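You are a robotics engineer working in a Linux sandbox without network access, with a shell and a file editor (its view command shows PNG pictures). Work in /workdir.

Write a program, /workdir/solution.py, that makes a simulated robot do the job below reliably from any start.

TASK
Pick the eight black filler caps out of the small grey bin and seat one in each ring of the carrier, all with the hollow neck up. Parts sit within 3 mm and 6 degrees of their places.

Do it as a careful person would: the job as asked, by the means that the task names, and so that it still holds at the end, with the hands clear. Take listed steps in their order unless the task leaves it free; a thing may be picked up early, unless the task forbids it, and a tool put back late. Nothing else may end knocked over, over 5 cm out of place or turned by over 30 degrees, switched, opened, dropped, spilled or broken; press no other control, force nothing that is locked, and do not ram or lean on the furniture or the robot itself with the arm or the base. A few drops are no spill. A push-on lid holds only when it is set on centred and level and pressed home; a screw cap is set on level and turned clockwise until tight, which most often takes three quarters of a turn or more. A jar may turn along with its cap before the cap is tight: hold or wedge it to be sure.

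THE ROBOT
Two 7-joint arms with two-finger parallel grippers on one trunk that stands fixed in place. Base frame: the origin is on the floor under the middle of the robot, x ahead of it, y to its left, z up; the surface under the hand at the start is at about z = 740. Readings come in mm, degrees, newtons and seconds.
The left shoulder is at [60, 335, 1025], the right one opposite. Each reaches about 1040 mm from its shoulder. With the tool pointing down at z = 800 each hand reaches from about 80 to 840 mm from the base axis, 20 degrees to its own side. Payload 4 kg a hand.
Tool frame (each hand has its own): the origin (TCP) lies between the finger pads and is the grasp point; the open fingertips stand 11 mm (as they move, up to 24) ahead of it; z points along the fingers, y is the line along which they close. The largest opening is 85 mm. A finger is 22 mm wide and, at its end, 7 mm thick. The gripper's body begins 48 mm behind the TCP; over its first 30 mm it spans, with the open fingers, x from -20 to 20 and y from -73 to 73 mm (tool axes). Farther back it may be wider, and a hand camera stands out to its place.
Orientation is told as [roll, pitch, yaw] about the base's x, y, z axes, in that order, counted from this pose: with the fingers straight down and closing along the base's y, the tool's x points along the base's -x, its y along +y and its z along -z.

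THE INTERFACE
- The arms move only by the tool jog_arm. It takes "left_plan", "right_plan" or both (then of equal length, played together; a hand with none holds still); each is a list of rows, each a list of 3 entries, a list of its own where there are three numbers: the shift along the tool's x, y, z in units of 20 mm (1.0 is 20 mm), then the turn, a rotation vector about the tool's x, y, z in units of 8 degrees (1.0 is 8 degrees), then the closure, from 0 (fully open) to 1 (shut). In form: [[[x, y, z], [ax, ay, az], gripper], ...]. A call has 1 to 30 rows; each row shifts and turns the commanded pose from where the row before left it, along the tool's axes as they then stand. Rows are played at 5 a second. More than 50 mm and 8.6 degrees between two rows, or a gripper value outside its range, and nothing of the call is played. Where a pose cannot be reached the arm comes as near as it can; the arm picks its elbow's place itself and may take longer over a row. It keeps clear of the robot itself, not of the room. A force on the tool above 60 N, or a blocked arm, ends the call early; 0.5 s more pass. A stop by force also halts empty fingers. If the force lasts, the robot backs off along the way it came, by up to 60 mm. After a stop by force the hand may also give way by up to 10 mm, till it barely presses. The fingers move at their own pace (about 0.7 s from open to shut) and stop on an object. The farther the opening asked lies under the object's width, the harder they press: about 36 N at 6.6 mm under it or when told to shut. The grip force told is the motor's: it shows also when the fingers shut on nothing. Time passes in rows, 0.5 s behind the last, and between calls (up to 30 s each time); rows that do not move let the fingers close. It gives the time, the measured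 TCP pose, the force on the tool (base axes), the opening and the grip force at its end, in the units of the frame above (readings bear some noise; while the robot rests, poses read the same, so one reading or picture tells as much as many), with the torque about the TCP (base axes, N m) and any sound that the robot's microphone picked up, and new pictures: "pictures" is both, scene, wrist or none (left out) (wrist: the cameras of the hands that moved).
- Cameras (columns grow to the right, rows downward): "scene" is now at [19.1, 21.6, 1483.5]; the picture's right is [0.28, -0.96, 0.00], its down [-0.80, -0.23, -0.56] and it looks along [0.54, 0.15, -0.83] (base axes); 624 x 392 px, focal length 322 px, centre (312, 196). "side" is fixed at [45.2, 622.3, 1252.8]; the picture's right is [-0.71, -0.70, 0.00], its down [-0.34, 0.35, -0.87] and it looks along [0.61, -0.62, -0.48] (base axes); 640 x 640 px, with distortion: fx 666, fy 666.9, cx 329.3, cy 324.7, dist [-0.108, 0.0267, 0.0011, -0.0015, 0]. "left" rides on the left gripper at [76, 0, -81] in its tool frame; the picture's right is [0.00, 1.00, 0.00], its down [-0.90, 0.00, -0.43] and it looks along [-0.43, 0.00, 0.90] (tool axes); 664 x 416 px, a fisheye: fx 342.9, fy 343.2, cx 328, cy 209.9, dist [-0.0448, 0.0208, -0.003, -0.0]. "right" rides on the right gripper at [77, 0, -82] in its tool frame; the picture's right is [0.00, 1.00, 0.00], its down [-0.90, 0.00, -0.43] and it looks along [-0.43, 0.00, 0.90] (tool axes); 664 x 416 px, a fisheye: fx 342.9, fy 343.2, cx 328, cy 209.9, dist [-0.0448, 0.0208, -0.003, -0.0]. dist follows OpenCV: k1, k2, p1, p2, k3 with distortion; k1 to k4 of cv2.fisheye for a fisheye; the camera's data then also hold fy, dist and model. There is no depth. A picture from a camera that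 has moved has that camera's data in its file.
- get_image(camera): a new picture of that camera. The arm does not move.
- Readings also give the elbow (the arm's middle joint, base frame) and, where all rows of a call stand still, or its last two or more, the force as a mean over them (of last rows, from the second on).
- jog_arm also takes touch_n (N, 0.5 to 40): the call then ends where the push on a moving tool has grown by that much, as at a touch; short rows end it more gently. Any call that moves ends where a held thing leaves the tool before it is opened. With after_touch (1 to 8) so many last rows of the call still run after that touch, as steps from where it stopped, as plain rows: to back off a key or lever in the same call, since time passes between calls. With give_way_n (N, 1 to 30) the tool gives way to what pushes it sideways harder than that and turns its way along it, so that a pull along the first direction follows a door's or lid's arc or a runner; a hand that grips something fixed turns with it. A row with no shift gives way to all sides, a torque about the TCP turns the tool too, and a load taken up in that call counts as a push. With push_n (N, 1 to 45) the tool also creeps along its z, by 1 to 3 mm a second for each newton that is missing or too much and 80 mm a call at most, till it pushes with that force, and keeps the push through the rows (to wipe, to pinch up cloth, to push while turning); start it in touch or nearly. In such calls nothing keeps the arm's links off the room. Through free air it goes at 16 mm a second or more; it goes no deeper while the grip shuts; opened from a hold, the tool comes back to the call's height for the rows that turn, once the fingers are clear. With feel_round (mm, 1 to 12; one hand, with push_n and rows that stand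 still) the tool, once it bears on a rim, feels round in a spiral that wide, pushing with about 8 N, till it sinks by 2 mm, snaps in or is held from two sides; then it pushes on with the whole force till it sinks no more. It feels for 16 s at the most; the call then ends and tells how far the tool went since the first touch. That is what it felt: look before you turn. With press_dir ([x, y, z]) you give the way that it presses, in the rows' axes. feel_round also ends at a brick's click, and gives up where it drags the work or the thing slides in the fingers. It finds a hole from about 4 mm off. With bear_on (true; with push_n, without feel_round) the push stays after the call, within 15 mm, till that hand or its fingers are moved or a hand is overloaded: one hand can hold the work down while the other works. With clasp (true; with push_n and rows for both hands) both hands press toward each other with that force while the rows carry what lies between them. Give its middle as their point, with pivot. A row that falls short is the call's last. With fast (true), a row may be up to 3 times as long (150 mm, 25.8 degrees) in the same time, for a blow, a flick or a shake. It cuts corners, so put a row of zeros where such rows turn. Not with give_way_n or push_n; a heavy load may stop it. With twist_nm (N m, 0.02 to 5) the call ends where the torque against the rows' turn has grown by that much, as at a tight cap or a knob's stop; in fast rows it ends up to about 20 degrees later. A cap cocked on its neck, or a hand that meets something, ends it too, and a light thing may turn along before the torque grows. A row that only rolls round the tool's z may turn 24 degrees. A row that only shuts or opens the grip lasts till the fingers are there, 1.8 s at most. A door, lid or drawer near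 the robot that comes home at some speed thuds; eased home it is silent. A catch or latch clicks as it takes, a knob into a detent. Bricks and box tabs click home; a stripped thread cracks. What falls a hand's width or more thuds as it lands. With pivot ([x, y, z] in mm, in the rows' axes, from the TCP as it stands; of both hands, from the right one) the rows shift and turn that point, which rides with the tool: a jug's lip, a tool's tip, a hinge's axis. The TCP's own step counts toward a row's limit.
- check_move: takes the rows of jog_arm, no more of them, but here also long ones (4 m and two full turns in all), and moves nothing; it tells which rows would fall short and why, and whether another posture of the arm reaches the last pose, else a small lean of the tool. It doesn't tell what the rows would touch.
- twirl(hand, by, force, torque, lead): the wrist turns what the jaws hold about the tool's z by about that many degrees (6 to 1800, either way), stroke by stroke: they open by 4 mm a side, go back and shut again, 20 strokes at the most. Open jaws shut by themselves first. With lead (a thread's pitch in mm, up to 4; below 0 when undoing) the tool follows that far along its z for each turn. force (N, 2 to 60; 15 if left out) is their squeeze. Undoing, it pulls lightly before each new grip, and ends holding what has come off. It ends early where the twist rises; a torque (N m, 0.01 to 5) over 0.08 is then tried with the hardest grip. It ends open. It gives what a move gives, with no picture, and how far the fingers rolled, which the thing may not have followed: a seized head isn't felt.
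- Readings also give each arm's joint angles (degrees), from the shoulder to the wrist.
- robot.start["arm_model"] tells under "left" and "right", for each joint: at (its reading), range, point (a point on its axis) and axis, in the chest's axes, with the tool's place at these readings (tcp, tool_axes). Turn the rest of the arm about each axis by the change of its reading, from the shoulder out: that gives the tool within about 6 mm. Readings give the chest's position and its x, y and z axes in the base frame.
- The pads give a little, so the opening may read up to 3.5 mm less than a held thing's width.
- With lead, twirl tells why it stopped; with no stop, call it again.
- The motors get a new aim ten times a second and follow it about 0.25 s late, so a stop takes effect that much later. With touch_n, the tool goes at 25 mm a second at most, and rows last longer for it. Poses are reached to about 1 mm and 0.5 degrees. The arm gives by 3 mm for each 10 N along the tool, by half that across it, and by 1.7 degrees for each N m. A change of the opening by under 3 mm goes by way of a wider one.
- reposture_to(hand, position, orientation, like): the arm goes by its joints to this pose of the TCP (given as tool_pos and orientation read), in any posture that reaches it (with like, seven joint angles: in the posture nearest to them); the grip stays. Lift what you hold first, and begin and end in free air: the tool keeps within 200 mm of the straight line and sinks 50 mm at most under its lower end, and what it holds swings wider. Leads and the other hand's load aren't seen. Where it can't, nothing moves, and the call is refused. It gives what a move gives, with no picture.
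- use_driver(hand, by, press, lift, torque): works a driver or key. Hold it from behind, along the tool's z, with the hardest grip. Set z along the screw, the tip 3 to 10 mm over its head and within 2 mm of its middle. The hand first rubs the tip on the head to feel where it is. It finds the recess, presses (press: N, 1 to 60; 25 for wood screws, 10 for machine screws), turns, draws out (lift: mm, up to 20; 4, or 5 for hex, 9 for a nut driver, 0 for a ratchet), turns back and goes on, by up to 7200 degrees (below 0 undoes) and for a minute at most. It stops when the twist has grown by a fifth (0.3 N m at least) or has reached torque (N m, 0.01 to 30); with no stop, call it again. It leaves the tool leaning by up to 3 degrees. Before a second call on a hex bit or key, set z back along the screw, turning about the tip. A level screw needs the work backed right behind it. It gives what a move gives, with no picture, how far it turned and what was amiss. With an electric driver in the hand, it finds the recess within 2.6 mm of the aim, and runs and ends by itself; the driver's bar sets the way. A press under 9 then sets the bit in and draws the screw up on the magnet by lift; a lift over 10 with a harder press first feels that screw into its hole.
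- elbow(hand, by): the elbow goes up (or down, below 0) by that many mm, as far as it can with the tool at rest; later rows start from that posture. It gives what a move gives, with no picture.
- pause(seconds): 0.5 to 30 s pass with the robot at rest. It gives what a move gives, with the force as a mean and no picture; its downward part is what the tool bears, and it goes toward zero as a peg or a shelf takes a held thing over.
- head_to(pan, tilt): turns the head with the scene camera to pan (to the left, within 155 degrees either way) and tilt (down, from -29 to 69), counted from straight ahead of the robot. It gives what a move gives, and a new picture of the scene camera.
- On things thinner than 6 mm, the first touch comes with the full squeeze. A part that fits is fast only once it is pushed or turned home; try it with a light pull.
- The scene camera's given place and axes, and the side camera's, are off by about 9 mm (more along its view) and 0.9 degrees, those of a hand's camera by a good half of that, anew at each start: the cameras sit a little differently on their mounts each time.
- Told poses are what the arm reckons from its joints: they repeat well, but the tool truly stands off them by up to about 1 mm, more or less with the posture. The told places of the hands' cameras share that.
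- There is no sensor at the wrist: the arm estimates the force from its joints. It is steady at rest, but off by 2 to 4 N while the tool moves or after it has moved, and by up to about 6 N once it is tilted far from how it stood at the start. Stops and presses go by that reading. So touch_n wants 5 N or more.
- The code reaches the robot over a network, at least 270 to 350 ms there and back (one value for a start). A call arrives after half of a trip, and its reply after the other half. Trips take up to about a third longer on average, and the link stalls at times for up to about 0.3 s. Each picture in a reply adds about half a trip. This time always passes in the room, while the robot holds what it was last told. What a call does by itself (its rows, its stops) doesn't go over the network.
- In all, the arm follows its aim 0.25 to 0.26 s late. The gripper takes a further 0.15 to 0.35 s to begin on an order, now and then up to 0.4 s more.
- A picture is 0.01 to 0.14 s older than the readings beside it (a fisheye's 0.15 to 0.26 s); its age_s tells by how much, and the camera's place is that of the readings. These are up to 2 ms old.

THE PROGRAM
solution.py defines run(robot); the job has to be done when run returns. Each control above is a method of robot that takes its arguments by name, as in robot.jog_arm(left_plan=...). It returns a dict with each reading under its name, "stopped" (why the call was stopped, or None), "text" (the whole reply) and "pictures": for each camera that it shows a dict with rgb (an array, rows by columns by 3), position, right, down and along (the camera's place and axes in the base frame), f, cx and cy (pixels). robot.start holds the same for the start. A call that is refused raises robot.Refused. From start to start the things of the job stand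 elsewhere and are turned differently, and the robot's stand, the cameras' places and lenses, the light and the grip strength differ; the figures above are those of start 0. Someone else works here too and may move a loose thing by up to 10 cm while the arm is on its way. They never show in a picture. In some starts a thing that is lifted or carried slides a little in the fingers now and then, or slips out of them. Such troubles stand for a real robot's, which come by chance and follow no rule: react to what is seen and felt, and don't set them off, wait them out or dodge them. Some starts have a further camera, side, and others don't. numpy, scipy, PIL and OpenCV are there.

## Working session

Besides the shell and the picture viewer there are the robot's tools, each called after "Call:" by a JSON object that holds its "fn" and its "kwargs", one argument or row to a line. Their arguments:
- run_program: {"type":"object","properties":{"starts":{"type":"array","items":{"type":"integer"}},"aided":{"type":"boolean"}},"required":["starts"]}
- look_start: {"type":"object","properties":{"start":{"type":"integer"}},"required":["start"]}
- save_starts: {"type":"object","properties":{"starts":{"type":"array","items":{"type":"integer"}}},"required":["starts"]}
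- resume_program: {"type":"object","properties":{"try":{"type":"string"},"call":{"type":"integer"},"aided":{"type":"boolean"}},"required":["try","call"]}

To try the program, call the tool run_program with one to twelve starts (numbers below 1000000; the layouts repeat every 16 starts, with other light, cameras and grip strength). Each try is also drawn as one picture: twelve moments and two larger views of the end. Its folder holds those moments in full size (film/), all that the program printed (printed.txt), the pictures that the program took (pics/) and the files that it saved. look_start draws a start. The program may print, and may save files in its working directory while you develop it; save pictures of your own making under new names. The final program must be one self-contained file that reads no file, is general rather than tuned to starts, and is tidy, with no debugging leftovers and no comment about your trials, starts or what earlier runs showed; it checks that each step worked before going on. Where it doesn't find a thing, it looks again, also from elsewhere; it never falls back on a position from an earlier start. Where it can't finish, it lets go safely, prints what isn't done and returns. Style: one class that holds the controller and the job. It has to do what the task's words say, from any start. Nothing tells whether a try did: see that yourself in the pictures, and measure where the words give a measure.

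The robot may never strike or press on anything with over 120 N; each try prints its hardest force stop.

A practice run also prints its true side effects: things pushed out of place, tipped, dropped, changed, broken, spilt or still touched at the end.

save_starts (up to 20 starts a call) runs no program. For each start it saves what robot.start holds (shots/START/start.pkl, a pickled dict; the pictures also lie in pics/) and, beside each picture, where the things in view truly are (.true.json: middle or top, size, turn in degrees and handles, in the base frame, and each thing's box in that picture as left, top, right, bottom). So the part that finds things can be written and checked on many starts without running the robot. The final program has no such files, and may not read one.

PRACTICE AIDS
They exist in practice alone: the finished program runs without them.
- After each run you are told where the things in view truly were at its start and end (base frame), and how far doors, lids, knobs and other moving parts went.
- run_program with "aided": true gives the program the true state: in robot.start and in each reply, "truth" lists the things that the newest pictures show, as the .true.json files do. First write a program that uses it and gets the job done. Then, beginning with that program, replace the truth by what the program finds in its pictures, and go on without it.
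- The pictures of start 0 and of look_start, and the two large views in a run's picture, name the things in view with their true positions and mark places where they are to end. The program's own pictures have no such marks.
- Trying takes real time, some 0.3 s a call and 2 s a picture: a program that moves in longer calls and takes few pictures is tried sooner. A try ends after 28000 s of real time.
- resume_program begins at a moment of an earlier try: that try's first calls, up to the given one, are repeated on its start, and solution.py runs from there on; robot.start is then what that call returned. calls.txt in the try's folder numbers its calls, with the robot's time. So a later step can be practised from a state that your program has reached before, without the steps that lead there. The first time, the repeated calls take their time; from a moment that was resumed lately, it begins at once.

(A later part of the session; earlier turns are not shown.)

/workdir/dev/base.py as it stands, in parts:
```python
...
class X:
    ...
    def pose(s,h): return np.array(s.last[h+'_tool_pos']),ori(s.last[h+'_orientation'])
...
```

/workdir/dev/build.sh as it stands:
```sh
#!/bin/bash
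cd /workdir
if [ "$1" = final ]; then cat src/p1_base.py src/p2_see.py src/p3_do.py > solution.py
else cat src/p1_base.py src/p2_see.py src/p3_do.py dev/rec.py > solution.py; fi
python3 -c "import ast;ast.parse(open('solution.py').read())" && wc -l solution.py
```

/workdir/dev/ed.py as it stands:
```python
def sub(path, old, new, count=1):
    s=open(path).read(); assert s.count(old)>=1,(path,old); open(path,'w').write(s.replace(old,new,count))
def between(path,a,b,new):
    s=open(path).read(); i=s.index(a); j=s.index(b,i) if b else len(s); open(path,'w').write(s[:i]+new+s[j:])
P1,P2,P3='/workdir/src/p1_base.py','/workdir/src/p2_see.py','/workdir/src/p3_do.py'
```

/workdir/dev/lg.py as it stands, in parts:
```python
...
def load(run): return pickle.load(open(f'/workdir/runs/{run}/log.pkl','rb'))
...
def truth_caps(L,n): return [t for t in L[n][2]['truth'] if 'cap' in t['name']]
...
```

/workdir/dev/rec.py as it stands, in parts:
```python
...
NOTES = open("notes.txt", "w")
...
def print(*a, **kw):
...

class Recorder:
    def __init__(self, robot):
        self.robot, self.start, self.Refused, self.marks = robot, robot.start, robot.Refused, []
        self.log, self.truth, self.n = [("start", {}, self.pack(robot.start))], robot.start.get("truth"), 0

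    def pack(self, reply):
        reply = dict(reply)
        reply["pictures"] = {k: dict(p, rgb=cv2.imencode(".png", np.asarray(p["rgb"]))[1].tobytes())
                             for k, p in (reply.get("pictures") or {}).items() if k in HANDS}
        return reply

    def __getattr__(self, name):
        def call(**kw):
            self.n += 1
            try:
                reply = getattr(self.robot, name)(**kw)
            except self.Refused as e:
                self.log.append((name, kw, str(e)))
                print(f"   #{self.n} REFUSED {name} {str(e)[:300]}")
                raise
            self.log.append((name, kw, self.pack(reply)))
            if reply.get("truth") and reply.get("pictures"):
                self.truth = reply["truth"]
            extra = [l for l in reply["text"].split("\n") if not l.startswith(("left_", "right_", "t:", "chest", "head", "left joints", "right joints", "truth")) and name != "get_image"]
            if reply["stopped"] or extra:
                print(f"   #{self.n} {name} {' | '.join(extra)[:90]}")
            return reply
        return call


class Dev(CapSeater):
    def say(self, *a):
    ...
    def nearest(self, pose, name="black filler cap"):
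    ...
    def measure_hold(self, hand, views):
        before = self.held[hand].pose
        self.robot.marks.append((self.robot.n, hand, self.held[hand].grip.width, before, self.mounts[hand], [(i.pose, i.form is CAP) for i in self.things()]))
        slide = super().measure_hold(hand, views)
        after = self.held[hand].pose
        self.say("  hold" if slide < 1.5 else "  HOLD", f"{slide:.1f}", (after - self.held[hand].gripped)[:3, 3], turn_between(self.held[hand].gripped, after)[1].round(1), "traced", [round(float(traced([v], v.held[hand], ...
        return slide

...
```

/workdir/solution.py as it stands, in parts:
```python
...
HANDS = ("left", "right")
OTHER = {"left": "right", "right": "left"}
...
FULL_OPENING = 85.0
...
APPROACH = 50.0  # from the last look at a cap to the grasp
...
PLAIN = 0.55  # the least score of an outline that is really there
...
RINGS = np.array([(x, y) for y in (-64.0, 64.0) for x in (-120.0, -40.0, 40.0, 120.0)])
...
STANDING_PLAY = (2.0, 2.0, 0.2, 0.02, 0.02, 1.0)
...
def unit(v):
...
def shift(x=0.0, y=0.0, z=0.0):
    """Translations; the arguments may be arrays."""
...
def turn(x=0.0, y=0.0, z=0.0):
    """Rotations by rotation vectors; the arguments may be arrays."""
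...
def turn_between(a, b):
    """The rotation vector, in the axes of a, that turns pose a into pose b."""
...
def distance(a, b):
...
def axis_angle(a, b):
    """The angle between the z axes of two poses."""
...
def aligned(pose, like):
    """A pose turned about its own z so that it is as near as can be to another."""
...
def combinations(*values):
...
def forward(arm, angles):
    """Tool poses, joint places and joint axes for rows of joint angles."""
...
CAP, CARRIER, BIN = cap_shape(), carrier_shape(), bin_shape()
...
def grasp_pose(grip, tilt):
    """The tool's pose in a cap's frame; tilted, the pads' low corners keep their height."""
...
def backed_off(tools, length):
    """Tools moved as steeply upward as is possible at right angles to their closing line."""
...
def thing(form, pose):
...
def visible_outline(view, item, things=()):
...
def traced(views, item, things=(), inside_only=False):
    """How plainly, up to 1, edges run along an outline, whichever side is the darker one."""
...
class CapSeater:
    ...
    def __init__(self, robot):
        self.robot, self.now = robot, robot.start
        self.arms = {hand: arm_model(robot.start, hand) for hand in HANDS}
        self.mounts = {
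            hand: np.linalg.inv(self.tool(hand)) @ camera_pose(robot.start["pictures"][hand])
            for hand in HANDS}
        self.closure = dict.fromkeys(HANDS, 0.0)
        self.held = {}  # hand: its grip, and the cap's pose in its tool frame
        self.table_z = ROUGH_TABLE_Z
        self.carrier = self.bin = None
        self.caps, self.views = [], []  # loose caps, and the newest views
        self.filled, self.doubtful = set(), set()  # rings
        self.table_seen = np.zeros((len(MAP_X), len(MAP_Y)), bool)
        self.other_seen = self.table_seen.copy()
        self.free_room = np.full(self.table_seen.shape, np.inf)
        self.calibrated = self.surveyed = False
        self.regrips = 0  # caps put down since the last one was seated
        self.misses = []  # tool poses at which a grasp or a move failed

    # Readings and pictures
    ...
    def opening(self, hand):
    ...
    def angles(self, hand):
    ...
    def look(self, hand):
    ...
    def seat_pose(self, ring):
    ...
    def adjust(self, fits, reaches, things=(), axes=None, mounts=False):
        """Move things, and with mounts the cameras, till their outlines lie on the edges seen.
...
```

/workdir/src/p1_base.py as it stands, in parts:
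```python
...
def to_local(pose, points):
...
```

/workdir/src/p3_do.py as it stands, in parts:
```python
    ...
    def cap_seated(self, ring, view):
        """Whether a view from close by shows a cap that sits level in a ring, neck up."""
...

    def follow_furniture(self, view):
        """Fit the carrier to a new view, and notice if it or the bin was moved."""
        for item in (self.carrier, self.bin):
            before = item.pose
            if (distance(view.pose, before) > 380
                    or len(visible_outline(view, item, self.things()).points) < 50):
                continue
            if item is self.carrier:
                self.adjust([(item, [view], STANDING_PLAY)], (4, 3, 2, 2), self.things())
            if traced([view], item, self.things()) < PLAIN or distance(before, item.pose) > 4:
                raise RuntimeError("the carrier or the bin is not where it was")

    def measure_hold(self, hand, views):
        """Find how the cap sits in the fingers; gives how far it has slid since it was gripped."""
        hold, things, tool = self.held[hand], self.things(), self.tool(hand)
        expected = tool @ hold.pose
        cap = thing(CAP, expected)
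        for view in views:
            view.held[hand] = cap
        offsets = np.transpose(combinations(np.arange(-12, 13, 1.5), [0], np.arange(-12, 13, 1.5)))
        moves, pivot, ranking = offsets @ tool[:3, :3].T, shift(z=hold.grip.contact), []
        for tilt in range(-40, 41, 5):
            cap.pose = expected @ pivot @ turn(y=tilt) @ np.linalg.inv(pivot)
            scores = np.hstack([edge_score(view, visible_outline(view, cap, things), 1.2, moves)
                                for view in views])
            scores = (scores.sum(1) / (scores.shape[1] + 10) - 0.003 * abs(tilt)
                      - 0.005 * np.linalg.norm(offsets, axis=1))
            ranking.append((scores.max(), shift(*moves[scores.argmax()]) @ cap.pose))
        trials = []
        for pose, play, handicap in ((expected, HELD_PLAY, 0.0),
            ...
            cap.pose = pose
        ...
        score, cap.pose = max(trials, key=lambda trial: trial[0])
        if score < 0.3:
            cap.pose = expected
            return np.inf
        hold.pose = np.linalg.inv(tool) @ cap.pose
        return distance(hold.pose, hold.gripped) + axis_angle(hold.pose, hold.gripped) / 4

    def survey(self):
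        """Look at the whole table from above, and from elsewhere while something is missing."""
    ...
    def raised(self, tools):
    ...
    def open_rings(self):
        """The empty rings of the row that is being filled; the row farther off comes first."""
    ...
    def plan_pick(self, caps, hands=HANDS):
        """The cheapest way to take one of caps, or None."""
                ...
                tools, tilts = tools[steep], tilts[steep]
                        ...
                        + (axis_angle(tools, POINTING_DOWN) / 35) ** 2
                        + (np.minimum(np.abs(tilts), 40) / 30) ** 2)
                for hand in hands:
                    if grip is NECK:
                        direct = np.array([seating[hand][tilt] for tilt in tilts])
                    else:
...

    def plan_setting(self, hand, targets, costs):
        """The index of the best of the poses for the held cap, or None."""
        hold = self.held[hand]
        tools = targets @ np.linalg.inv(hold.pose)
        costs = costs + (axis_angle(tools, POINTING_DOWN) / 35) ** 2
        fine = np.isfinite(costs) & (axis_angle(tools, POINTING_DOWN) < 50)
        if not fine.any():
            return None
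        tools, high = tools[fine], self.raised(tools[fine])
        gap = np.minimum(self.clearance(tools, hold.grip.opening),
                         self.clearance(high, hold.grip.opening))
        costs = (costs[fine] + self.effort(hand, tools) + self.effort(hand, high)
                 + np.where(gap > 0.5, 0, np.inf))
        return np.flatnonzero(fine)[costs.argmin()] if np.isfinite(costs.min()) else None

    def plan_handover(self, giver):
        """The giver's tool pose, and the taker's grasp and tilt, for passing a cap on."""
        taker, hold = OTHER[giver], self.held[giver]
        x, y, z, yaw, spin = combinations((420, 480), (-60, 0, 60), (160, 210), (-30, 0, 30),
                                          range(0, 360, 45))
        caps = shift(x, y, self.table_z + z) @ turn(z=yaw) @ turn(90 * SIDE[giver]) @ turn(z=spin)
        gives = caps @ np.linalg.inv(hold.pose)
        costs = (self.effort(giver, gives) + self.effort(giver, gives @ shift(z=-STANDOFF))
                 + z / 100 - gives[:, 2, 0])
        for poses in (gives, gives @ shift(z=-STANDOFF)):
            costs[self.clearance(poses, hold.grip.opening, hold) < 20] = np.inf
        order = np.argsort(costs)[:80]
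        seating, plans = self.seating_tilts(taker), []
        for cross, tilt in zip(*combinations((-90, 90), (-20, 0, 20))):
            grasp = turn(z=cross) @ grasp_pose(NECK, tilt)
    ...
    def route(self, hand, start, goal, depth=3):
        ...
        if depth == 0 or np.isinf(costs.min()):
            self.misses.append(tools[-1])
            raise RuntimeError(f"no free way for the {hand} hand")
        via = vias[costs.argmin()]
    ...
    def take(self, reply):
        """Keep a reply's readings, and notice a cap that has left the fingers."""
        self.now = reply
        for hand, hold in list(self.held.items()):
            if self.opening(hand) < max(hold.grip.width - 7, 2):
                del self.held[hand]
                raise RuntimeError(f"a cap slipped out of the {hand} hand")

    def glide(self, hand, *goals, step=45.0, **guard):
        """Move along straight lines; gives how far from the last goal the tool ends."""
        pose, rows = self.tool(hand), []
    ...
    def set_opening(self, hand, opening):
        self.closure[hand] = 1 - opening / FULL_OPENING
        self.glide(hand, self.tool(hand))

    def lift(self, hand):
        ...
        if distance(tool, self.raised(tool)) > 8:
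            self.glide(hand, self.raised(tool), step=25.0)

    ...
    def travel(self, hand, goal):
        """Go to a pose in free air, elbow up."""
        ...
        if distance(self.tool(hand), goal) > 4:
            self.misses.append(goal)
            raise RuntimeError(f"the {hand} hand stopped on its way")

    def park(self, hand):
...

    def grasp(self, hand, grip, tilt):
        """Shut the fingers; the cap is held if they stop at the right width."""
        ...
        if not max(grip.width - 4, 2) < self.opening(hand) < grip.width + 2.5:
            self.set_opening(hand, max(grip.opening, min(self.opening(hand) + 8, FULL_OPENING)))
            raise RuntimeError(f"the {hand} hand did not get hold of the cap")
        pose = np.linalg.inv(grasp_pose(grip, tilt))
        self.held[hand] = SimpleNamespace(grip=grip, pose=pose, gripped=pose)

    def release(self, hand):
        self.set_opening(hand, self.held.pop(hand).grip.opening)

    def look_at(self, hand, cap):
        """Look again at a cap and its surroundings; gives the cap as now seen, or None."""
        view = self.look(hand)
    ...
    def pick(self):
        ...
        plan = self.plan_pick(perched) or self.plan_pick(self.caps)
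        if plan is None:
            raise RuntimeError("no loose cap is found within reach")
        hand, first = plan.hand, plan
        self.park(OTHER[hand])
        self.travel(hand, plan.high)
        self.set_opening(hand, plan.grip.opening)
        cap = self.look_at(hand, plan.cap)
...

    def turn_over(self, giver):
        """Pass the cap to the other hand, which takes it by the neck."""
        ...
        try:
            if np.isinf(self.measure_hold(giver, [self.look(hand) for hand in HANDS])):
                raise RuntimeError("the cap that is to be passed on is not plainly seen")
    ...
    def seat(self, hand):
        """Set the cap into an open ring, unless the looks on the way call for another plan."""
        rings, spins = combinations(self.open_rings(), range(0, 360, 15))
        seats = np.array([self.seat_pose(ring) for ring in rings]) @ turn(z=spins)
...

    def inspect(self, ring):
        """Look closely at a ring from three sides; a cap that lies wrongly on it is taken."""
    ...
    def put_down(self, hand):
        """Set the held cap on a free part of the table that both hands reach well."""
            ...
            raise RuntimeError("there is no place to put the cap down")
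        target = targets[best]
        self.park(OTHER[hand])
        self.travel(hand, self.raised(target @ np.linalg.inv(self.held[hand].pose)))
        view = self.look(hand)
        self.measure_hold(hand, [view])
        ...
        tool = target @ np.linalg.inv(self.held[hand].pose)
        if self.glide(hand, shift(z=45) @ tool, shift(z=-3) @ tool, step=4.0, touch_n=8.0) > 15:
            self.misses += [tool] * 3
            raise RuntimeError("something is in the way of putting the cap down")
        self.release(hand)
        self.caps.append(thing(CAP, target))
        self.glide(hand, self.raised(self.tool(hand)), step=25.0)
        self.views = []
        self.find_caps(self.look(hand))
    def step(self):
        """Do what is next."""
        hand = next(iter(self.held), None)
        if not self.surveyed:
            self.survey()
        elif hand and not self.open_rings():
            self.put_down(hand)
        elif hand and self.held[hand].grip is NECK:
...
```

View /workdir/v/a.png

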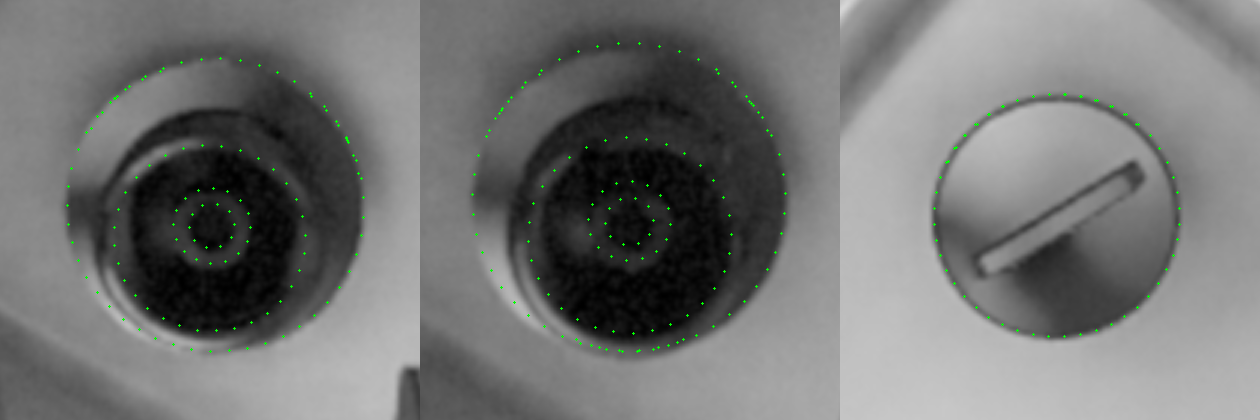

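```bash
cd /workdir && cat > /tmp/e5.py <<'EOF'
exec(open('/workdir/dev/ed.py').read())
sub(P2,"        self.misses = []  # tool poses at which a grasp or a move failed\n","        self.aim, self.misses = None, []  # the tool pose being tried, and those that failed\n")
sub(P2,"  # hand: its grip, and the cap's pose in its tool frame","  # hand: its grip, the cap's pose in its tool frame, and if that is usable")
sub(P3,"            self.misses.append(tools[-1])\n","")
sub(P3,"            self.misses.append(goal)\n","")
between(P3,"    def follow_furniture(self, view):","    def measure_hold(",'''    def follow_furniture(self, view):
        """Fit the carrier to a new view, and notice if it or the bin was moved."""
        things = self.things()
        for item in (self.carrier, self.bin):
            before, count = item.pose, len(visible_outline(view, item, things).points)
            if distance(view.pose, before) > 380 or count < 50:
                continue
            if item is self.carrier:
                self.adjust([(item, [view], STANDING_PLAY)], (4, 3, 2, 2), things)
            if traced([view], item, things) < PLAIN - 8 / count or distance(before, item.pose) > 4:
                raise RuntimeError("the carrier or the bin is not where it was")

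''')
sub(P3,'''"""Find how the cap sits in the fingers; gives how far it has slid since it was gripped."""''','''"""Find how the cap sits in the fingers, for it may have slid; tells if it is seen."""''')
sub(P3,'''        if score < 0.3:
            cap.pose = expected
            return np.inf
        hold.pose = np.linalg.inv(tool) @ cap.pose
        return distance(hold.pose, hold.gripped) + axis_angle(hold.pose, hold.gripped) / 4
''','''        if score < 0.3:
            cap.pose, hold.usable = expected, False
        hold.pose = np.linalg.inv(tool) @ cap.pose
        return hold.usable
''')
between(P3,"        for hand, hold in list(self.held.items()):","    def glide(",'''        for hand, hold in list(self.held.items()):
            hold.usable &= abs(self.opening(hand) - hold.grip.width) < 7
            if self.opening(hand) < 1.5:
                del self.held[hand]
                raise RuntimeError(f"a cap slipped out of the {hand} hand")

''')
between(P3,"        pose = np.linalg.inv(grasp_pose(grip, tilt))\n        self.held[hand]","    def look_at(",'''        pose = np.linalg.inv(grasp_pose(grip, tilt))
        self.held[hand], self.aim = SimpleNamespace(grip=grip, pose=pose, usable=True), None

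    def release(self, hand):
        self.aim = None
        self.set_opening(hand, max(self.held.pop(hand).grip.opening, self.opening(hand) + 8))

''')
sub(P3,"        self.closure[hand] = 1 - opening / FULL_OPENING\n","        self.closure[hand] = max(1 - opening / FULL_OPENING, 0.0)\n")
sub(P3,"max(grip.opening, min(self.opening(hand) + 8, FULL_OPENING))","max(grip.opening, self.opening(hand) + 8)")
between(P3,"        hand, first = plan.hand, plan\n","    def turn_over(",'''        hand, grip, self.aim = plan.hand, plan.grip, plan.cap.pose @ plan.grasp
        self.park(OTHER[hand])
        self.travel(hand, plan.high)
        self.set_opening(hand, grip.opening)
        cap = self.look_at(hand, plan.cap)
        plan = self.plan_pick([cap], [hand]) if cap else None
        if plan is None:
            return
        self.aim = cap.pose @ plan.grasp
        if plan.grip is not grip:
            self.set_opening(hand, plan.grip.opening)
        if np.linalg.norm(turn_between(self.tool(hand), plan.high)) > 20:
            self.travel(hand, plan.high)
        self.glide(hand, plan.high, backed_off(self.aim, APPROACH), step=25.0)
        seen = self.look_at(hand, cap)
        if seen is None or distance(seen.pose, cap.pose) > 6 or axis_angle(seen.pose, cap.pose) > 12:
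            return
        tool = aligned(seen.pose, cap.pose) @ plan.grasp
        if self.glide(hand, backed_off(tool, 35), tool, step=5.0, touch_n=10.0) > 3:
            raise RuntimeError("the fingers met something on the way to a cap")
        self.grasp(hand, plan.grip, plan.tilt)
        self.caps = [each for each in self.caps if each is not seen]
        self.lift(hand)

''')
sub(P3,'''        if plan is None:
            return self.put_down(giver)
        give, grasp, tilt = plan
''','''        if plan is None:
            self.held[giver].usable = False
            return
        give, grasp, tilt = plan
        self.aim = give
''')
sub(P3,"            if np.isinf(self.measure_hold(giver, [self.look(hand) for hand in HANDS])):","            if not self.measure_hold(giver, [self.look(hand) for hand in HANDS]):")
between(P3,"        rings, spins = combinations(self.open_rings(), range(0, 360, 15))","    def inspect(self, ring):",'''        hold = self.held[hand]
        rings, spins = combinations(self.open_rings(), range(0, 360, 15))
        seats = np.array([self.seat_pose(ring) for ring in rings]) @ turn(z=spins)
        from_other = np.linalg.norm(seats[:, :3, 3] - self.arms[OTHER[hand]].points[1], axis=1)
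        best = self.plan_setting(hand, seats, -from_other / 100)
        if best is None:
            hold.usable = False
            return
        ring, self.aim = rings[best], seats[best] @ np.linalg.inv(hold.pose)
        self.park(OTHER[hand])
        self.travel(hand, self.raised(self.aim))
        for above, below, step in ((50, 24, 5.0), (15, -0.7, 2.5)):
            view = self.look(hand)
            if not self.measure_hold(hand, [view]) or self.plan_setting(hand, seats[[best]]) is None:
                return
            self.follow_furniture(view)
            tool = self.seat_pose(ring) @ turn(z=spins[best]) @ np.linalg.inv(hold.pose)
            if self.glide(hand, *shift(z=[above, below]) @ tool, step=step, touch_n=9.0) > 5.5:
                self.doubtful.add(ring)
                hold.usable = False
                return
        self.release(hand)
        self.lift(hand)
        (self.filled if self.cap_seated(ring, self.look(hand)) else self.doubtful).add(ring)
        self.surveyed = len(self.filled) < len(RINGS)  # a last look at it all

''')
sub(P3,"def plan_setting(self, hand, targets, costs):","def plan_setting(self, hand, targets, costs=0.0):")
sub(P3,'''        target = targets[best]
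        self.park(OTHER[hand])
        self.travel(hand, self.raised(target @ np.linalg.inv(self.held[hand].pose)))
''','''        target, self.aim = targets[best], targets[best] @ np.linalg.inv(self.held[hand].pose)
        self.park(OTHER[hand])
        self.travel(hand, self.raised(self.aim))
''')
sub(P3,'''        if self.glide(hand, shift(z=45) @ tool, shift(z=-3) @ tool, step=4.0, touch_n=8.0) > 15:
            self.misses += [tool] * 3
''','''        if self.glide(hand, *shift(z=[45, -3]) @ tool, step=4.0, touch_n=8.0) > 20:
''')
sub(P3,'''        self.caps.append(thing(CAP, target))
        self.glide(hand, self.raised(self.tool(hand)), step=25.0)
''','''        self.caps.append(thing(CAP, target))
        self.lift(hand)
''')
sub(P3,'''        hand = next(iter(self.held), None)
        if not self.surveyed:
            self.survey()
        elif hand and not self.open_rings():
''','''        if self.aim is not None:
            self.aim, self.misses = None, self.misses + [self.aim]
        hand = next(iter(self.held), None)
        if not self.surveyed:
            self.survey()
        elif hand and not (self.held[hand].usable and self.open_rings()):
''')
sub(P3,"self.glide(hand, self.raised(tool), step=25.0)","self.glide(hand, self.raised(tool), step=20.0)")
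sub(P3,'''                        + (np.minimum(np.abs(tilts), 40) / 30) ** 2)
''','''                        + (np.minimum(np.abs(tilts), 40) / 30) ** 2)
                eyes = (backed_off(tools, APPROACH) @ self.mounts["left"] - cap.pose)[:, :3, 3]
                cost += 0.8 * (np.abs(unit(eyes) @ cap.pose[:3, 2]) > 0.955)  # it shines head-on
''')
R='/workdir/dev/rec.py'
between(R,"        slide = super().measure_hold(hand, views)","    def grasp(self",'''        ok = super().measure_hold(hand, views)
        after = self.held[hand].pose
        slide = distance(before, after) + axis_angle(before, after) / 4 if ok else 99
        self.say("  hold" if slide < 1.5 else "  HOLD", f"{slide:.1f}", (after - before)[:3, 3], turn_between(before, after)[1].round(1), "traced", [round(float(traced([v], v.held[hand], self.things())), 2) for v in views], self.nearest(self.tool(hand) @ after))
        return ok

    drops, rng = 0, None

    def swing(self, hand, angles, pose):
        self.rng = self.rng or np.random.default_rng(int(self.robot.start["pictures"]["left"]["rgb"].sum()))
        if hand in self.held and self.drops < STRESS and self.rng.random() < 0.3:
            self.drops += 1
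            q = np.linspace(self.angles(hand), angles, 21)[self.rng.integers(3, 21)]
            here = forward(self.arms[hand], q[None])[0][0]
            super().swing(hand, q, here)
            way = (pose - here)[:3, 3] * (1, 1, 0)
            way = unit(way) * min(np.linalg.norm(way), 100)
            hold = self.held.pop(hand)
            self.closure[hand] = 1 - (hold.grip.width + 20) / FULL_OPENING
            self.glide(hand, shift(*way) @ self.tool(hand), step=25.0)
            self.set_opening(hand, hold.grip.width + 20)
            self.set_opening(hand, 0)
            self.say("DROP at", here[:3, 3], hold.grip.width)
            self.held[hand] = hold
            self.take(self.now)
        super().swing(hand, angles, pose)

''')
sub(R,"class Recorder:","STRESS = 4\n\n\nclass Recorder:")
sub(R,'''        if reply["stopped"] or extra:
                print(f"   #{self.n} {name} {' | '.join(extra)[:90]}")''','''        if reply["stopped"] or extra:
                print(f"   #{self.n} {name} {' | '.join(extra)[:90]}", file=NOTES)''')
sub(R,'''print(f"   #{self.n} REFUSED {name} {str(e)[:300]}")''','''print(f"   #{self.n} REFUSED {name} {str(e)[:300]}", file=NOTES)''')
EOF
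python3 /tmp/e5.py; dev/build.sh; sed -n '/def pick/,/def give_up/p' src/p3_do.py | head -150 | tail -95; python3 -m pyflakes solution.py 2>&1 | head
```

```text
1623 solution.py
            self.glide(giver, back[giver], step=20.0)
        finally:
            self.park(giver)

    def seat(self, hand):
        """Set the cap into an open ring, unless the looks on the way call for another plan."""
        hold = self.held[hand]
        rings, spins = combinations(self.open_rings(), range(0, 360, 15))
        seats = np.array([self.seat_pose(ring) for ring in rings]) @ turn(z=spins)
        from_other = np.linalg.norm(seats[:, :3, 3] - self.arms[OTHER[hand]].points[1], axis=1)
        best = self.plan_setting(hand, seats, -from_other / 100)
        if best is None:
            hold.usable = False
            return
        ring, self.aim = rings[best], seats[best] @ np.linalg.inv(hold.pose)
        self.park(OTHER[hand])
        self.travel(hand, self.raised(self.aim))
        for above, below, step in ((50, 24, 5.0), (15, -0.7, 2.5)):
            view = self.look(hand)
            if not self.measure_hold(hand, [view]) or self.plan_setting(hand, seats[[best]]) is None:
                return
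            self.follow_furniture(view)
            tool = self.seat_pose(ring) @ turn(z=spins[best]) @ np.linalg.inv(hold.pose)
            if self.glide(hand, *shift(z=[above, below]) @ tool, step=step, touch_n=9.0) > 5.5:
                self.doubtful.add(ring)
                hold.usable = False
                return
        self.release(hand)
        self.lift(hand)
        (self.filled if self.cap_seated(ring, self.look(hand)) else self.doubtful).add(ring)
        self.surveyed = len(self.filled) < len(RINGS)  # a last look at it all

    def inspect(self, ring):
        """Look closely at a ring from three sides; a cap that lies wrongly on it is taken."""
        spins, tilts = combinations(range(0, 360, 30), NECK.tilts)
        tools = self.raised(self.seat_pose(ring) @ turn(z=spins) @ grasp_pose(NECK, tilts))
        costs = np.array([self.effort(hand, tools) + (tilts / 20) ** 2 for hand in HANDS])
        costs[:, self.clearance(tools, NECK.opening) < 10] = np.inf
        views = []
        while len(views) < 3 and np.isfinite(costs.min()):
            which, best = np.unravel_index(costs.argmin(), costs.shape)
            hand = HANDS[which]
            costs[:, np.cos(np.radians(spins - spins[best])) > 0.4] = np.inf
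            self.park(OTHER[hand])
            self.travel(hand, tools[best])
            self.set_opening(hand, NECK.opening)
            views.append(self.look(hand))
            self.follow_furniture(views[-1])
            if self.cap_seated(ring, views[-1]):
                return self.filled.add(ring)
            if self.ring_empty(ring, views[-1:]):
                return None
        cap = self.identify_on_ring(ring, views) if len(views) > 1 else None
        if cap is None:
            raise RuntimeError("it is not plain what lies on a ring")
        self.caps = [each for each in self.caps if distance(each.pose, cap.pose) > 33] + [cap]
        return None

    def room_at(self, places):
        """How far points on the table are from everything known."""
        things = self.things() + [thing(CARRIER_BASE, self.carrier.pose)]
        return np.min([self.free_room[cell_of(places)] * self.table_seen[cell_of(places)]]
                      + [gap_to(item.form, item.pose, places + (0, 0, 20)) for item in things], 0)

    def put_down(self, hand):
        """Set the held cap on a free part of the table that both hands reach well."""
        x, y = combinations(range(340, 660, 30), range(-300, 301, 30))
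        places = shift(x, y, self.table_z)
        room = self.room_at(places[:, :3, 3])
        costs = np.hypot(x - 480, y) / 100 + np.where(room > 45, np.maximum(85 - room, 0) / 10, np.inf)
        index, rest, yaw = combinations(np.argsort(costs)[:4], (0, 1, 3), range(0, 360, 30))
        lean, height = np.array([each[:2] for each in RESTS])[rest].T
        targets = np.vstack([places[index] @ shift(z=height) @ turn(z=yaw) @ turn(y=way * lean)
                             for way in (1, -1)])
        best = self.plan_setting(hand, targets, np.tile(costs[index] + 3 * (rest > 1), 2))
        if best is None:
            raise RuntimeError("there is no place to put the cap down")
        target, self.aim = targets[best], targets[best] @ np.linalg.inv(self.held[hand].pose)
        self.park(OTHER[hand])
        self.travel(hand, self.raised(self.aim))
        view = self.look(hand)
        self.measure_hold(hand, [view])
        self.find_caps(view)
        if any(distance(cap.pose, target) < 70 for cap in self.caps):
            return
        tool = target @ np.linalg.inv(self.held[hand].pose)
        if self.glide(hand, *shift(z=[45, -3]) @ tool, step=4.0, touch_n=8.0) > 20:
            raise RuntimeError("something is in the way of putting the cap down")
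        self.release(hand)
        self.caps.append(thing(CAP, target))
        self.lift(hand)
        self.views = []
        self.find_caps(self.look(hand))

    def step(self):
python3.13: No module named pyflakes
```

Call:
{"fn": "run_program", "kwargs": {
  "starts": [32,33,40,42,43,45,46,47],
  "aided": true
}}

```text
start 32: the program ran to its end; ended at 1374 s after 529 calls; force stops 0; side effects: none; picture: runs/010_start32/film.png
truly, at the start (base frame, mm): ring carrier middle [588.0, 221.0, 772.0], turned 22.0 degrees; black filler cap middle [588.0, -22.0, 762.0], turned -70.0 degrees; black filler cap middle [593.0, -114.0, 762.0], turned 25.0 degrees; black filler cap middle [584.0, -200.0, 762.0], turned 160.0 degrees; black filler cap middle [671.0, -60.0, 762.0], turned 70.0 degrees; black filler cap middle [678.0, -158.0, 762.0], turned -140.0 degrees; black filler cap middle [791.0, -27.0, 762.0], turned 174.0 degrees; black filler cap middle [756.0, -108.0, 762.0], turned 115.0 degrees; black filler cap middle [758.0, -198.0, 762.0], turned 50.0 degrees; small parts bin middle [672.0, -110.0, 770.0], turned -90.0 degrees
truly, at the end (base frame, mm): ring carrier middle [588.0, 221.0, 772.0], turned 22.0 degrees; black filler cap middle [723.0, 206.0, 803.0], turned -45.0 degrees; black filler cap middle [593.0, -114.0, 762.0], turned 25.0 degrees; black filler cap middle [648.0, 178.0, 809.0], turned -72.0 degrees; black filler cap middle [501.0, 117.0, 803.0], turned 66.0 degrees; black filler cap middle [578.0, -47.0, 762.0], turned -109.0 degrees; black filler cap middle [791.0, -27.0, 762.0], turned 174.0 degrees; black filler cap middle [575.0, 146.0, 803.0], turned 172.0 degrees; black filler cap middle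 [758.0, -198.0, 762.0], turned 50.0 degrees
Looking again: a cap slipped out of the right hand.
Looking again: a cap slipped out of the right hand.
Looking again: the carrier and the bin are not found.
Looking again: the carrier and the bin are not found.
Looking again: the carrier and the bin are not found.
Looking again: the carrier and the bin are not found.
Looking again: the carrier and the bin are not found.
Looking again: the carrier and the bin are not found.
Looking again: the carrier and the bin are not found.
Looking again: the carrier and the bin are not found.
Looking again: the carrier and the bin are not found.
Looking again: the carrier and the bin are not found.
Looking again: the carrier and the bin are not found.
Not done: 4 rings are not seen to hold a cap.
end: t 1374.1 calls 529 cpu 114 filled 4

start 33: the program ran to its end; ended at 1890 s after 608 calls; force stops 0; side effects: rc cap6 on the floor; picture: runs/010_start33/film.png
truly, at the start (base frame, mm): ring carrier middle [640.0, 290.0, 772.0], turned 177.0 degrees; black filler cap middle [588.0, -22.0, 762.0], turned -70.0 degrees; black filler cap middle [486.0, 123.0, 757.0], turned -96.0 degrees; black filler cap middle [584.0, -200.0, 762.0], turned 160.0 degrees; black filler cap middle [671.0, -60.0, 762.0], turned 70.0 degrees; black filler cap middle [678.0, -158.0, 762.0], turned -140.0 degrees; black filler cap middle [773.0, 116.0, 757.0], turned -37.0 degrees; black filler cap middle [756.0, -108.0, 762.0], turned 115.0 degrees; black filler cap middle [769.0, -307.0, 757.0], turned -67.0 degrees; small parts bin middle [672.0, -110.0, 770.0], turned -90.0 degrees
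truly, at the end (base frame, mm): ring carrier middle [640.0, 290.0, 772.0], turned 177.0 degrees; black filler cap middle [764.0, 348.0, 803.0], turned -17.0 degrees; black filler cap middle [677.0, 224.0, 803.0], turned -32.0 degrees; black filler cap middle [523.0, 360.0, 803.0], turned -62.0 degrees; black filler cap middle [683.0, 352.0, 803.0], turned 73.0 degrees; black filler cap middle [518.0, 232.0, 803.0], turned -78.0 degrees; black filler cap middle [259.0, -379.0, 23.0], turned -92.0 degrees; black filler cap middle [604.0, 356.0, 803.0], turned 120.0 degrees; black filler cap middle [757.0, 220.0, 803.0], turned -96.0 degrees; leaflet middle [945.0, 115.0, 873.0], turned -89.0 degrees; small parts bin middle [672.0, -110.0, 770.0], turned -90.0 degrees
Looking again: a cap slipped out of the left hand.
Looking again: a cap slipped out of the right hand.
Looking again: no free way for the left hand.
Looking from where the left hand is: a cap slipped out of the right hand.
Looking from where the right hand is: no free way for the left hand.
Looking again: no free way for the left hand.
Looking from where the left hand is: no free way for the left hand.
Looking again: no free way for the left hand.
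Looking from where the right hand is: no free way for the left hand.
Looking again: no free way for the left hand.
Looking from where the right hand is: no free way for the left hand.
Looking again: no loose cap is found within reach.
Looking from where the right hand is: no free way for the left hand.
Looking again: no loose cap is found within reach.
Looking from where the right hand is: no free way for the left hand.
Looking again: no free way for the left hand.
Looking again: no free way for the left hand.
Looking from where the right hand is: no free way for the left hand.
Looking again: no loose cap is found within reach.
Looking from where the left hand is: no free way for the left hand.
Looking again: no free way for the left hand.
Looking from where the left hand is: no free way for the left hand.
Looking again: no loose cap is found within reach.
In clearing the left hand away: no free way for the left hand.
Not done: 1 rings are not seen to hold a cap.
end: t 1889.8 calls 608 cpu 517 filled 7

start 40: the program ran to its end; ended at 1051 s after 457 calls; force stops 0; side effects: none; picture: runs/010_start40/film.png
truly, at the start (base frame, mm): ring carrier middle [578.0, 264.0, 772.0], turned -17.0 degrees; black filler cap middle [588.0, -72.0, 762.0], turned -70.0 degrees; black filler cap middle [570.0, -165.0, 762.0], turned -164.0 degrees; black filler cap middle [584.0, -250.0, 762.0], turned 160.0 degrees; black filler cap middle [671.0, -110.0, 762.0], turned 70.0 degrees; black filler cap middle [678.0, -208.0, 762.0], turned -140.0 degrees; black filler cap middle [760.0, -71.0, 762.0], turned -20.0 degrees; black filler cap middle [756.0, -158.0, 762.0], turned 115.0 degrees; black filler cap middle [758.0, -248.0, 762.0],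 turned 50.0 degrees; small parts bin middle [672.0, -160.0, 770.0], turned -90.0 degrees
truly, at the end (base frame, mm): ring carrier middle [578.0, 264.0, 772.0], turned -17.0 degrees; black filler cap middle [656.0, 263.0, 806.0], turned -22.0 degrees; black filler cap middle [376.0, -27.0, 757.0], turned 52.0 degrees; black filler cap middle [482.0, 360.0, 803.0], turned -47.0 degrees; black filler cap middle [712.0, 291.0, 803.0], turned 73.0 degrees; black filler cap middle [674.0, 163.0, 797.0], turned -68.0 degrees; black filler cap middle [598.0, 191.0, 803.0], turned 9.0 degrees; black filler cap middle [635.0, 314.0, 803.0], turned -166.0 degrees; black filler cap middle [559.0, 337.0, 803.0], turned -122.0 degrees; small parts bin middle [672.0, -160.0, 770.0], turned -90.0 degrees
Looking again: a cap slipped out of the left hand.
Looking again: a cap slipped out of the right hand.
Looking again: a cap slipped out of the right hand.
Looking again: a cap slipped out of the right hand.
Looking again: no loose cap is found within reach.
Looking again: it is not plain what lies on a ring.
Looking again: no loose cap is found within reach.
Looking again: no loose cap is found within reach.
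Looking again: no loose cap is found within reach.
Looking again: no loose cap is found within reach.
Looking again: no loose cap is found within reach.
Looking again: no loose cap is found within reach.
Looking again: it is not plain what lies on a ring.
Not done: 3 rings are not seen to hold a cap.
end: t 1050.9 calls 457 cpu 94 filled 5

start 42: the program ran to its end; ended at 810 s after 373 calls; force stops 0; side effects: none; picture: runs/010_start42/film.png
truly, at the start (base frame, mm): ring carrier middle [551.0, 260.0, 772.0], turned -28.0 degrees; black filler cap middle [538.0, -22.0, 762.0], turned -70.0 degrees; black filler cap middle [407.0, -36.0, 757.0], turned 163.0 degrees; black filler cap middle [534.0, -200.0, 762.0], turned 160.0 degrees; black filler cap middle [621.0, -60.0, 762.0], turned 70.0 degrees; black filler cap middle [628.0, -158.0, 762.0], turned -140.0 degrees; black filler cap middle [710.0, -21.0, 762.0], turned -20.0 degrees; black filler cap middle [706.0, -108.0, 762.0], turned 115.0 degrees; black filler cap middle [618.0, -295.0, 757.0], turned 94.0 degrees; small parts bin middle [622.0, -110.0, 770.0], turned -90.0 degrees
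truly, at the end (base frame, mm): ring carrier middle [551.0, 260.0, 772.0], turned -28.0 degrees; black filler cap middle [616.0, 298.0, 803.0], turned -29.0 degrees; black filler cap middle [486.0, 222.0, 803.0], turned -97.0 degrees; black filler cap middle [476.0, 374.0, 803.0], turned -177.0 degrees; black filler cap middle [687.0, 260.0, 803.0], turned 92.0 degrees; black filler cap middle [626.0, 147.0, 803.0], turned -135.0 degrees; black filler cap middle [556.0, 186.0, 803.0], turned 120.0 degrees; black filler cap middle [546.0, 336.0, 803.0], turned 107.0 degrees; black filler cap middle [414.0, 260.0, 803.0], turned 40.0 degrees; small parts bin middle [622.0, -110.0, 770.0], turned -90.0 degrees; leaflet middle [886.0, 117.0, 873.0], turned -90.0 degrees
Looking again: a cap slipped out of the right hand.
Looking again: a cap slipped out of the right hand.
Looking again: a cap slipped out of the right hand.
Looking again: a cap slipped out of the left hand.
Looking again: no loose cap is found within reach.
Looking again: no loose cap is found within reach.
Looking again: no free way for the right hand.
Done: all caps are seen to sit in their rings.
end: t 809.3 calls 373 cpu 108 filled 8

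start 43: the program ran to its end; ended at 716 s after 295 calls; force stops 0; side effects: none; picture: runs/010_start43/film.png
truly, at the start (base frame, mm): ring carrier middle [563.0, 235.0, 772.0], turned 64.0 degrees; black filler cap middle [538.0, -72.0, 762.0], turned -70.0 degrees; black filler cap middle [543.0, -164.0, 762.0], turned 25.0 degrees; black filler cap middle [534.0, -250.0, 762.0], turned 160.0 degrees; black filler cap middle [621.0, -109.0, 762.0], turned 70.0 degrees; black filler cap middle [629.0, -207.0, 762.0], turned -140.0 degrees; black filler cap middle [710.0, -71.0, 762.0], turned -20.0 degrees; black filler cap middle [706.0, -158.0, 762.0], turned 115.0 degrees; black filler cap middle [878.0, -227.0, 757.0], turned -69.0 degrees; small parts bin middle [622.0, -160.0, 770.0], turned -90.0 degrees
truly, at the end (base frame, mm): ring carrier middle [563.0, 235.0, 772.0], turned 64.0 degrees; black filler cap middle [603.0, 171.0, 803.0], turned -116.0 degrees; black filler cap middle [543.0, -164.0, 762.0], turned 25.0 degrees; black filler cap middle [534.0, -250.0, 762.0], turned 160.0 degrees; black filler cap middle [568.0, 99.0, 803.0], turned 50.0 degrees; black filler cap middle [629.0, -207.0, 762.0], turned -140.0 degrees; black filler cap middle [710.0, -71.0, 762.0], turned -20.0 degrees; black filler cap middle [636.0, 247.0, 808.0], turned -120.0 degrees; black filler cap middle [878.0, -227.0, 757.0], turned -69.0 degrees; small parts bin middle [622.0, -160.0, 770.0], turned -90.0 degrees
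Looking again: a cap slipped out of the right hand.
Looking again: it is not plain what lies on a ring.
Looking again: it is not plain what lies on a ring.
Looking again: it is not plain what lies on a ring.
Looking again: it is not plain what lies on a ring.
Looking again: it is not plain what lies on a ring.
Looking again: it is not plain what lies on a ring.
Looking again: it is not plain what lies on a ring.
Looking again: it is not plain what lies on a ring.
Looking again: it is not plain what lies on a ring.
Looking again: it is not plain what lies on a ring.
Looking again: it is not plain what lies on a ring.
Looking again: it is not plain what lies on a ring.
Not done: 6 rings are not seen to hold a cap.
end: t 715.4 calls 295 cpu 70 filled 2

start 45: the program ran to its end; ended at 673 s after 272 calls; force stops 0; side effects: none; picture: runs/010_start45/film.png
truly, at the start (base frame, mm): ring carrier middle [633.0, 373.0, 772.0], turned 105.0 degrees; black filler cap middle [588.0, -22.0, 762.0], turned -70.0 degrees; black filler cap middle [487.0, -82.0, 757.0], turned 22.0 degrees; black filler cap middle [584.0, -200.0, 762.0], turned 160.0 degrees; black filler cap middle [671.0, -60.0, 762.0], turned 70.0 degrees; black filler cap middle [678.0, -158.0, 762.0], turned -140.0 degrees; black filler cap middle [760.0, -21.0, 762.0], turned -20.0 degrees; black filler cap middle [756.0, -108.0, 762.0], turned 115.0 degrees; black filler cap middle [758.0, -198.0, 762.0], turned 50.0 degrees; small parts bin middle [672.0, -110.0, 770.0], turned -90.0 degrees
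truly, at the end (base frame, mm): ring carrier middle [633.0, 373.0, 772.0], turned 105.0 degrees; black filler cap middle [707.0, 353.0, 808.0], turned -30.0 degrees; black filler cap middle [487.0, -82.0, 757.0], turned 22.0 degrees; black filler cap middle [584.0, -200.0, 762.0], turned 160.0 degrees; black filler cap middle [665.0, 505.0, 803.0], turned 160.0 degrees; black filler cap middle [679.0, -158.0, 762.0], turned -140.0 degrees; black filler cap middle [760.0, -21.0, 762.0], turned -20.0 degrees; black filler cap middle [756.0, -108.0, 762.0], turned 115.0 degrees; black filler cap middle [758.0, -198.0, 762.0], turned 50.0 degrees
Looking again: a cap slipped out of the left hand.
Looking again: it is not plain what lies on a ring.
Looking again: it is not plain what lies on a ring.
Looking again: it is not plain what lies on a ring.
Looking again: it is not plain what lies on a ring.
Looking again: it is not plain what lies on a ring.
Looking again: it is not plain what lies on a ring.
Looking again: it is not plain what lies on a ring.
Looking again: it is not plain what lies on a ring.
Looking again: it is not plain what lies on a ring.
Looking again: it is not plain what lies on a ring.
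Looking again: it is not plain what lies on a ring.
Looking again: it is not plain what lies on a ring.
Not done: 7 rings are not seen to hold a cap.
end: t 672.8 calls 272 cpu 67 filled 1

start 46: the program ran to its end; ended at 842 s after 394 calls; force stops 0; side effects: none; picture: runs/010_start46/film.png
truly, at the start (base frame, mm): ring carrier middle [563.0, 159.0, 772.0], turned 126.0 degrees; black filler cap middle [538.0, -172.0, 762.0], turned -70.0 degrees; black filler cap middle [543.0, -264.0, 762.0], turned 25.0 degrees; black filler cap middle [534.0, -350.0, 762.0], turned 160.0 degrees; black filler cap middle [621.0, -210.0, 762.0], turned 70.0 degrees; black filler cap middle [628.0, -308.0, 762.0], turned -140.0 degrees; black filler cap middle [710.0, -171.0, 762.0], turned -20.0 degrees; black filler cap middle [706.0, -258.0, 762.0], turned 115.0 degrees; black filler cap middle [580.0, -448.0, 757.0], turned 178.0 degrees; small parts bin middle [622.0, -260.0, 770.0], turned -90.0 degrees
truly, at the end (base frame, mm): ring carrier middle [563.0, 159.0, 772.0], turned 126.0 degrees; black filler cap middle [509.0, -57.0, 763.0], turned 124.0 degrees; black filler cap middle [543.0, -264.0, 762.0], turned 25.0 degrees; black filler cap middle [531.0, 90.0, 808.0], turned 81.0 degrees; black filler cap middle [686.0, 99.0, 803.0], turned -9.0 degrees; black filler cap middle [638.0, 164.0, 803.0], turned 26.0 degrees; black filler cap middle [710.0, -171.0, 762.0], turned -20.0 degrees; black filler cap middle [590.0, 228.0, 803.0], turned -84.0 degrees; black filler cap middle [580.0, -448.0, 757.0], turned 178.0 degrees; small parts bin middle [622.0, -260.0, 770.0], turned -90.0 degrees
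Looking again: a cap slipped out of the right hand.
Looking again: a cap slipped out of the right hand.
Looking again: a cap slipped out of the left hand.
Looking again: it is not plain what lies on a ring.
Looking again: it is not plain what lies on a ring.
Looking again: it is not plain what lies on a ring.
Looking again: it is not plain what lies on a ring.
Looking again: it is not plain what lies on a ring.
Looking again: it is not plain what lies on a ring.
Looking again: it is not plain what lies on a ring.
Looking again: it is not plain what lies on a ring.
Looking again: it is not plain what lies on a ring.
Looking again: it is not plain what lies on a ring.
Not done: 5 rings are not seen to hold a cap.
end: t 841.3 calls 394 cpu 82 filled 3

start 47: the program ran to its end; ended at 1180 s after 471 calls; force stops 0; side effects: none; picture: runs/010_start47/film.png
truly, at the start (base frame, mm): ring carrier middle [563.0, 249.0, 772.0], turned 91.0 degrees; black filler cap middle [538.0, -72.0, 762.0], turned -70.0 degrees; black filler cap middle [382.0, -106.0, 757.0], turned 118.0 degrees; black filler cap middle [534.0, -250.0, 762.0], turned 160.0 degrees; black filler cap middle [621.0, -109.0, 762.0], turned 70.0 degrees; black filler cap middle [629.0, -207.0, 762.0], turned -140.0 degrees; black filler cap middle [660.0, 25.0, 757.0], turned -66.0 degrees; black filler cap middle [706.0, -158.0, 762.0], turned 115.0 degrees; black filler cap middle [726.0, -259.0, 762.0], turned -119.0 degrees; small parts bin middle [622.0, -160.0, 770.0], turned -90.0 degrees
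truly, at the end (base frame, mm): ring carrier middle [563.0, 249.0, 772.0], turned 91.0 degrees; black filler cap middle [625.0, 370.0, 803.0], turned 29.0 degrees; black filler cap middle [501.0, 207.0, 803.0], turned 31.0 degrees; black filler cap middle [627.0, 210.0, 803.0], turned -58.0 degrees; black filler cap middle [630.0, 131.0, 803.0], turned -14.0 degrees; black filler cap middle [502.0, 128.0, 803.0], turned -62.0 degrees; black filler cap middle [497.0, 367.0, 803.0], turned -135.0 degrees; black filler cap middle [627.0, 290.0, 803.0], turned 179.0 degrees; black filler cap middle [500.0, 287.0, 803.0], turned 59.0 degrees; leaflet middle [892.0, 49.0, 873.0], turned -92.0 degrees; small parts bin middle [622.0, -160.0, 770.0], turned -90.0 degrees
Looking again: a cap slipped out of the left hand.
Looking again: a cap slipped out of the left hand.
Looking again: a cap slipped out of the left hand.
Looking again: a cap slipped out of the right hand.
Looking again: no loose cap is found within reach.
Looking from where the right hand is: no free way for the left hand.
Looking again: no free way for the left hand.
Looking from where the right hand is: no free way for the right hand.
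Looking from where the right hand is: no free way for the left hand.
Looking again: no free way for the left hand.
Looking again: no free way for the right hand.
Done: all caps are seen to sit in their rings.
end: t 1179.0 calls 471 cpu 257 filled 8
```

```bash
cd /workdir && rm -rf src_010 && cp -r src src_010 && cat > dev/drops.py <<'EOF'
exec(open('/workdir/dev/lg.py').read())
import re
np.set_printoptions(precision=0,suppress=True,linewidth=220)
for run in sys.argv[1:]:
    L=load(run); notes=open(f'runs/{run}/notes.txt').read()
    C=[t for t in L[0][2]['truth'] if 'carrier' in t['name']][0]; CP=shift(*C['centre'][:2],740)@turn(z=C['yaw'])
    for m in re.finditer(r'#(\d+)\] DROP at (\[.*?\]) (\S+)',notes):
        n=int(m[1]); before={}
        for k in range(n):
            if not isinstance(L[k][2],str):
                for t in L[k][2].get('truth') or []:
                    if 'cap' in t['name']: before[tuple(np.round(np.array(t['centre'])/4))]=t
        B=np.array([t['centre'] for t in before.values()]); new={}
        for k in range(n,min(n+22,len(L))):
            if L[k][0]=='get_image':
                for t in truth_caps(L,k):
                    if np.linalg.norm(B-t['centre'],axis=1).min()>4 and t['centre'][2]<840: new[tuple(t['centre'])]=t
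                if new: break
        print(run[4:],n,m[2],m[3],'->',[(t['centre'],t['tilt'],'local',to_local(CP,np.array(t['centre']))) for t in new.values()])
EOF
python3 dev/drops.py 010_start{32,33,40,42,43,45,46,47}; python3 - <<'EOF'
import pickle
L=pickle.load(open('/workdir/runs/010_start32/log.pkl','rb')); print(L[0][2]['truth'][0])
EOF
```

```text
start32 65 [648.9 155.8 884.6] 38.2 -> []
start32 132 [615.2 -41.  893.2] 38.2 -> []
start33 145 [453.1  -0.8 920.5] 38.2 -> []
start33 200 [ 674.7 -235.3  864.8] 53.8 -> []
start33 263 [ 434.6 -231.3  923. ] 38.2 -> [([259.0, -379.0, 23.0], 67, 'local', array([ 345.,  688., -717.]))]
start40 67 [644.7 255.6 884. ] 38.2 -> []
start40 97 [655.8 143.7 877.2] 38.2 -> []
start40 137 [752.4 -86.7 880.7] 38.2 -> []
start40 183 [493.4 -68.  896.8] 53.8 -> []
start42 108 [652.8 -64.3 882.7] 38.2 -> []
start42 130 [628.7  34.9 879.8] 38.2 -> []
start42 177 [450.9 -96.2 910.5] 53.8 -> []
start42 204 [383.9 -46.4 907.5] 53.8 -> []
start43 64 [653.  201.7 883.7] 38.2 -> []
start45 42 [693.7 314.7 882.6] 38.2 -> []
start46 86 [ 534.9 -114.   894.1] 38.2 -> []
start46 113 [ 544.4 -137.6  887.6] 38.2 -> []
start46 143 [551.8  48.7 883.9] 38.2 -> []
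start47 45 [566.1  72.  896.3] 38.2 -> []
start47 125 [635.9 268.7 884.8] 38.2 -> []
start47 198 [455.1 219.6 912. ] 38.2 -> []
start47 246 [431.2 105.4 902.5] 38.2 -> []
{'name': 'ring carrier', 'centre': [588.0, 221.0, 772.0], 'size': [330.0, 200.0, 64.0], 'yaw': 22.0, 'tilt': 0, 'foot_top_z': [740.0, 804.0]}
```

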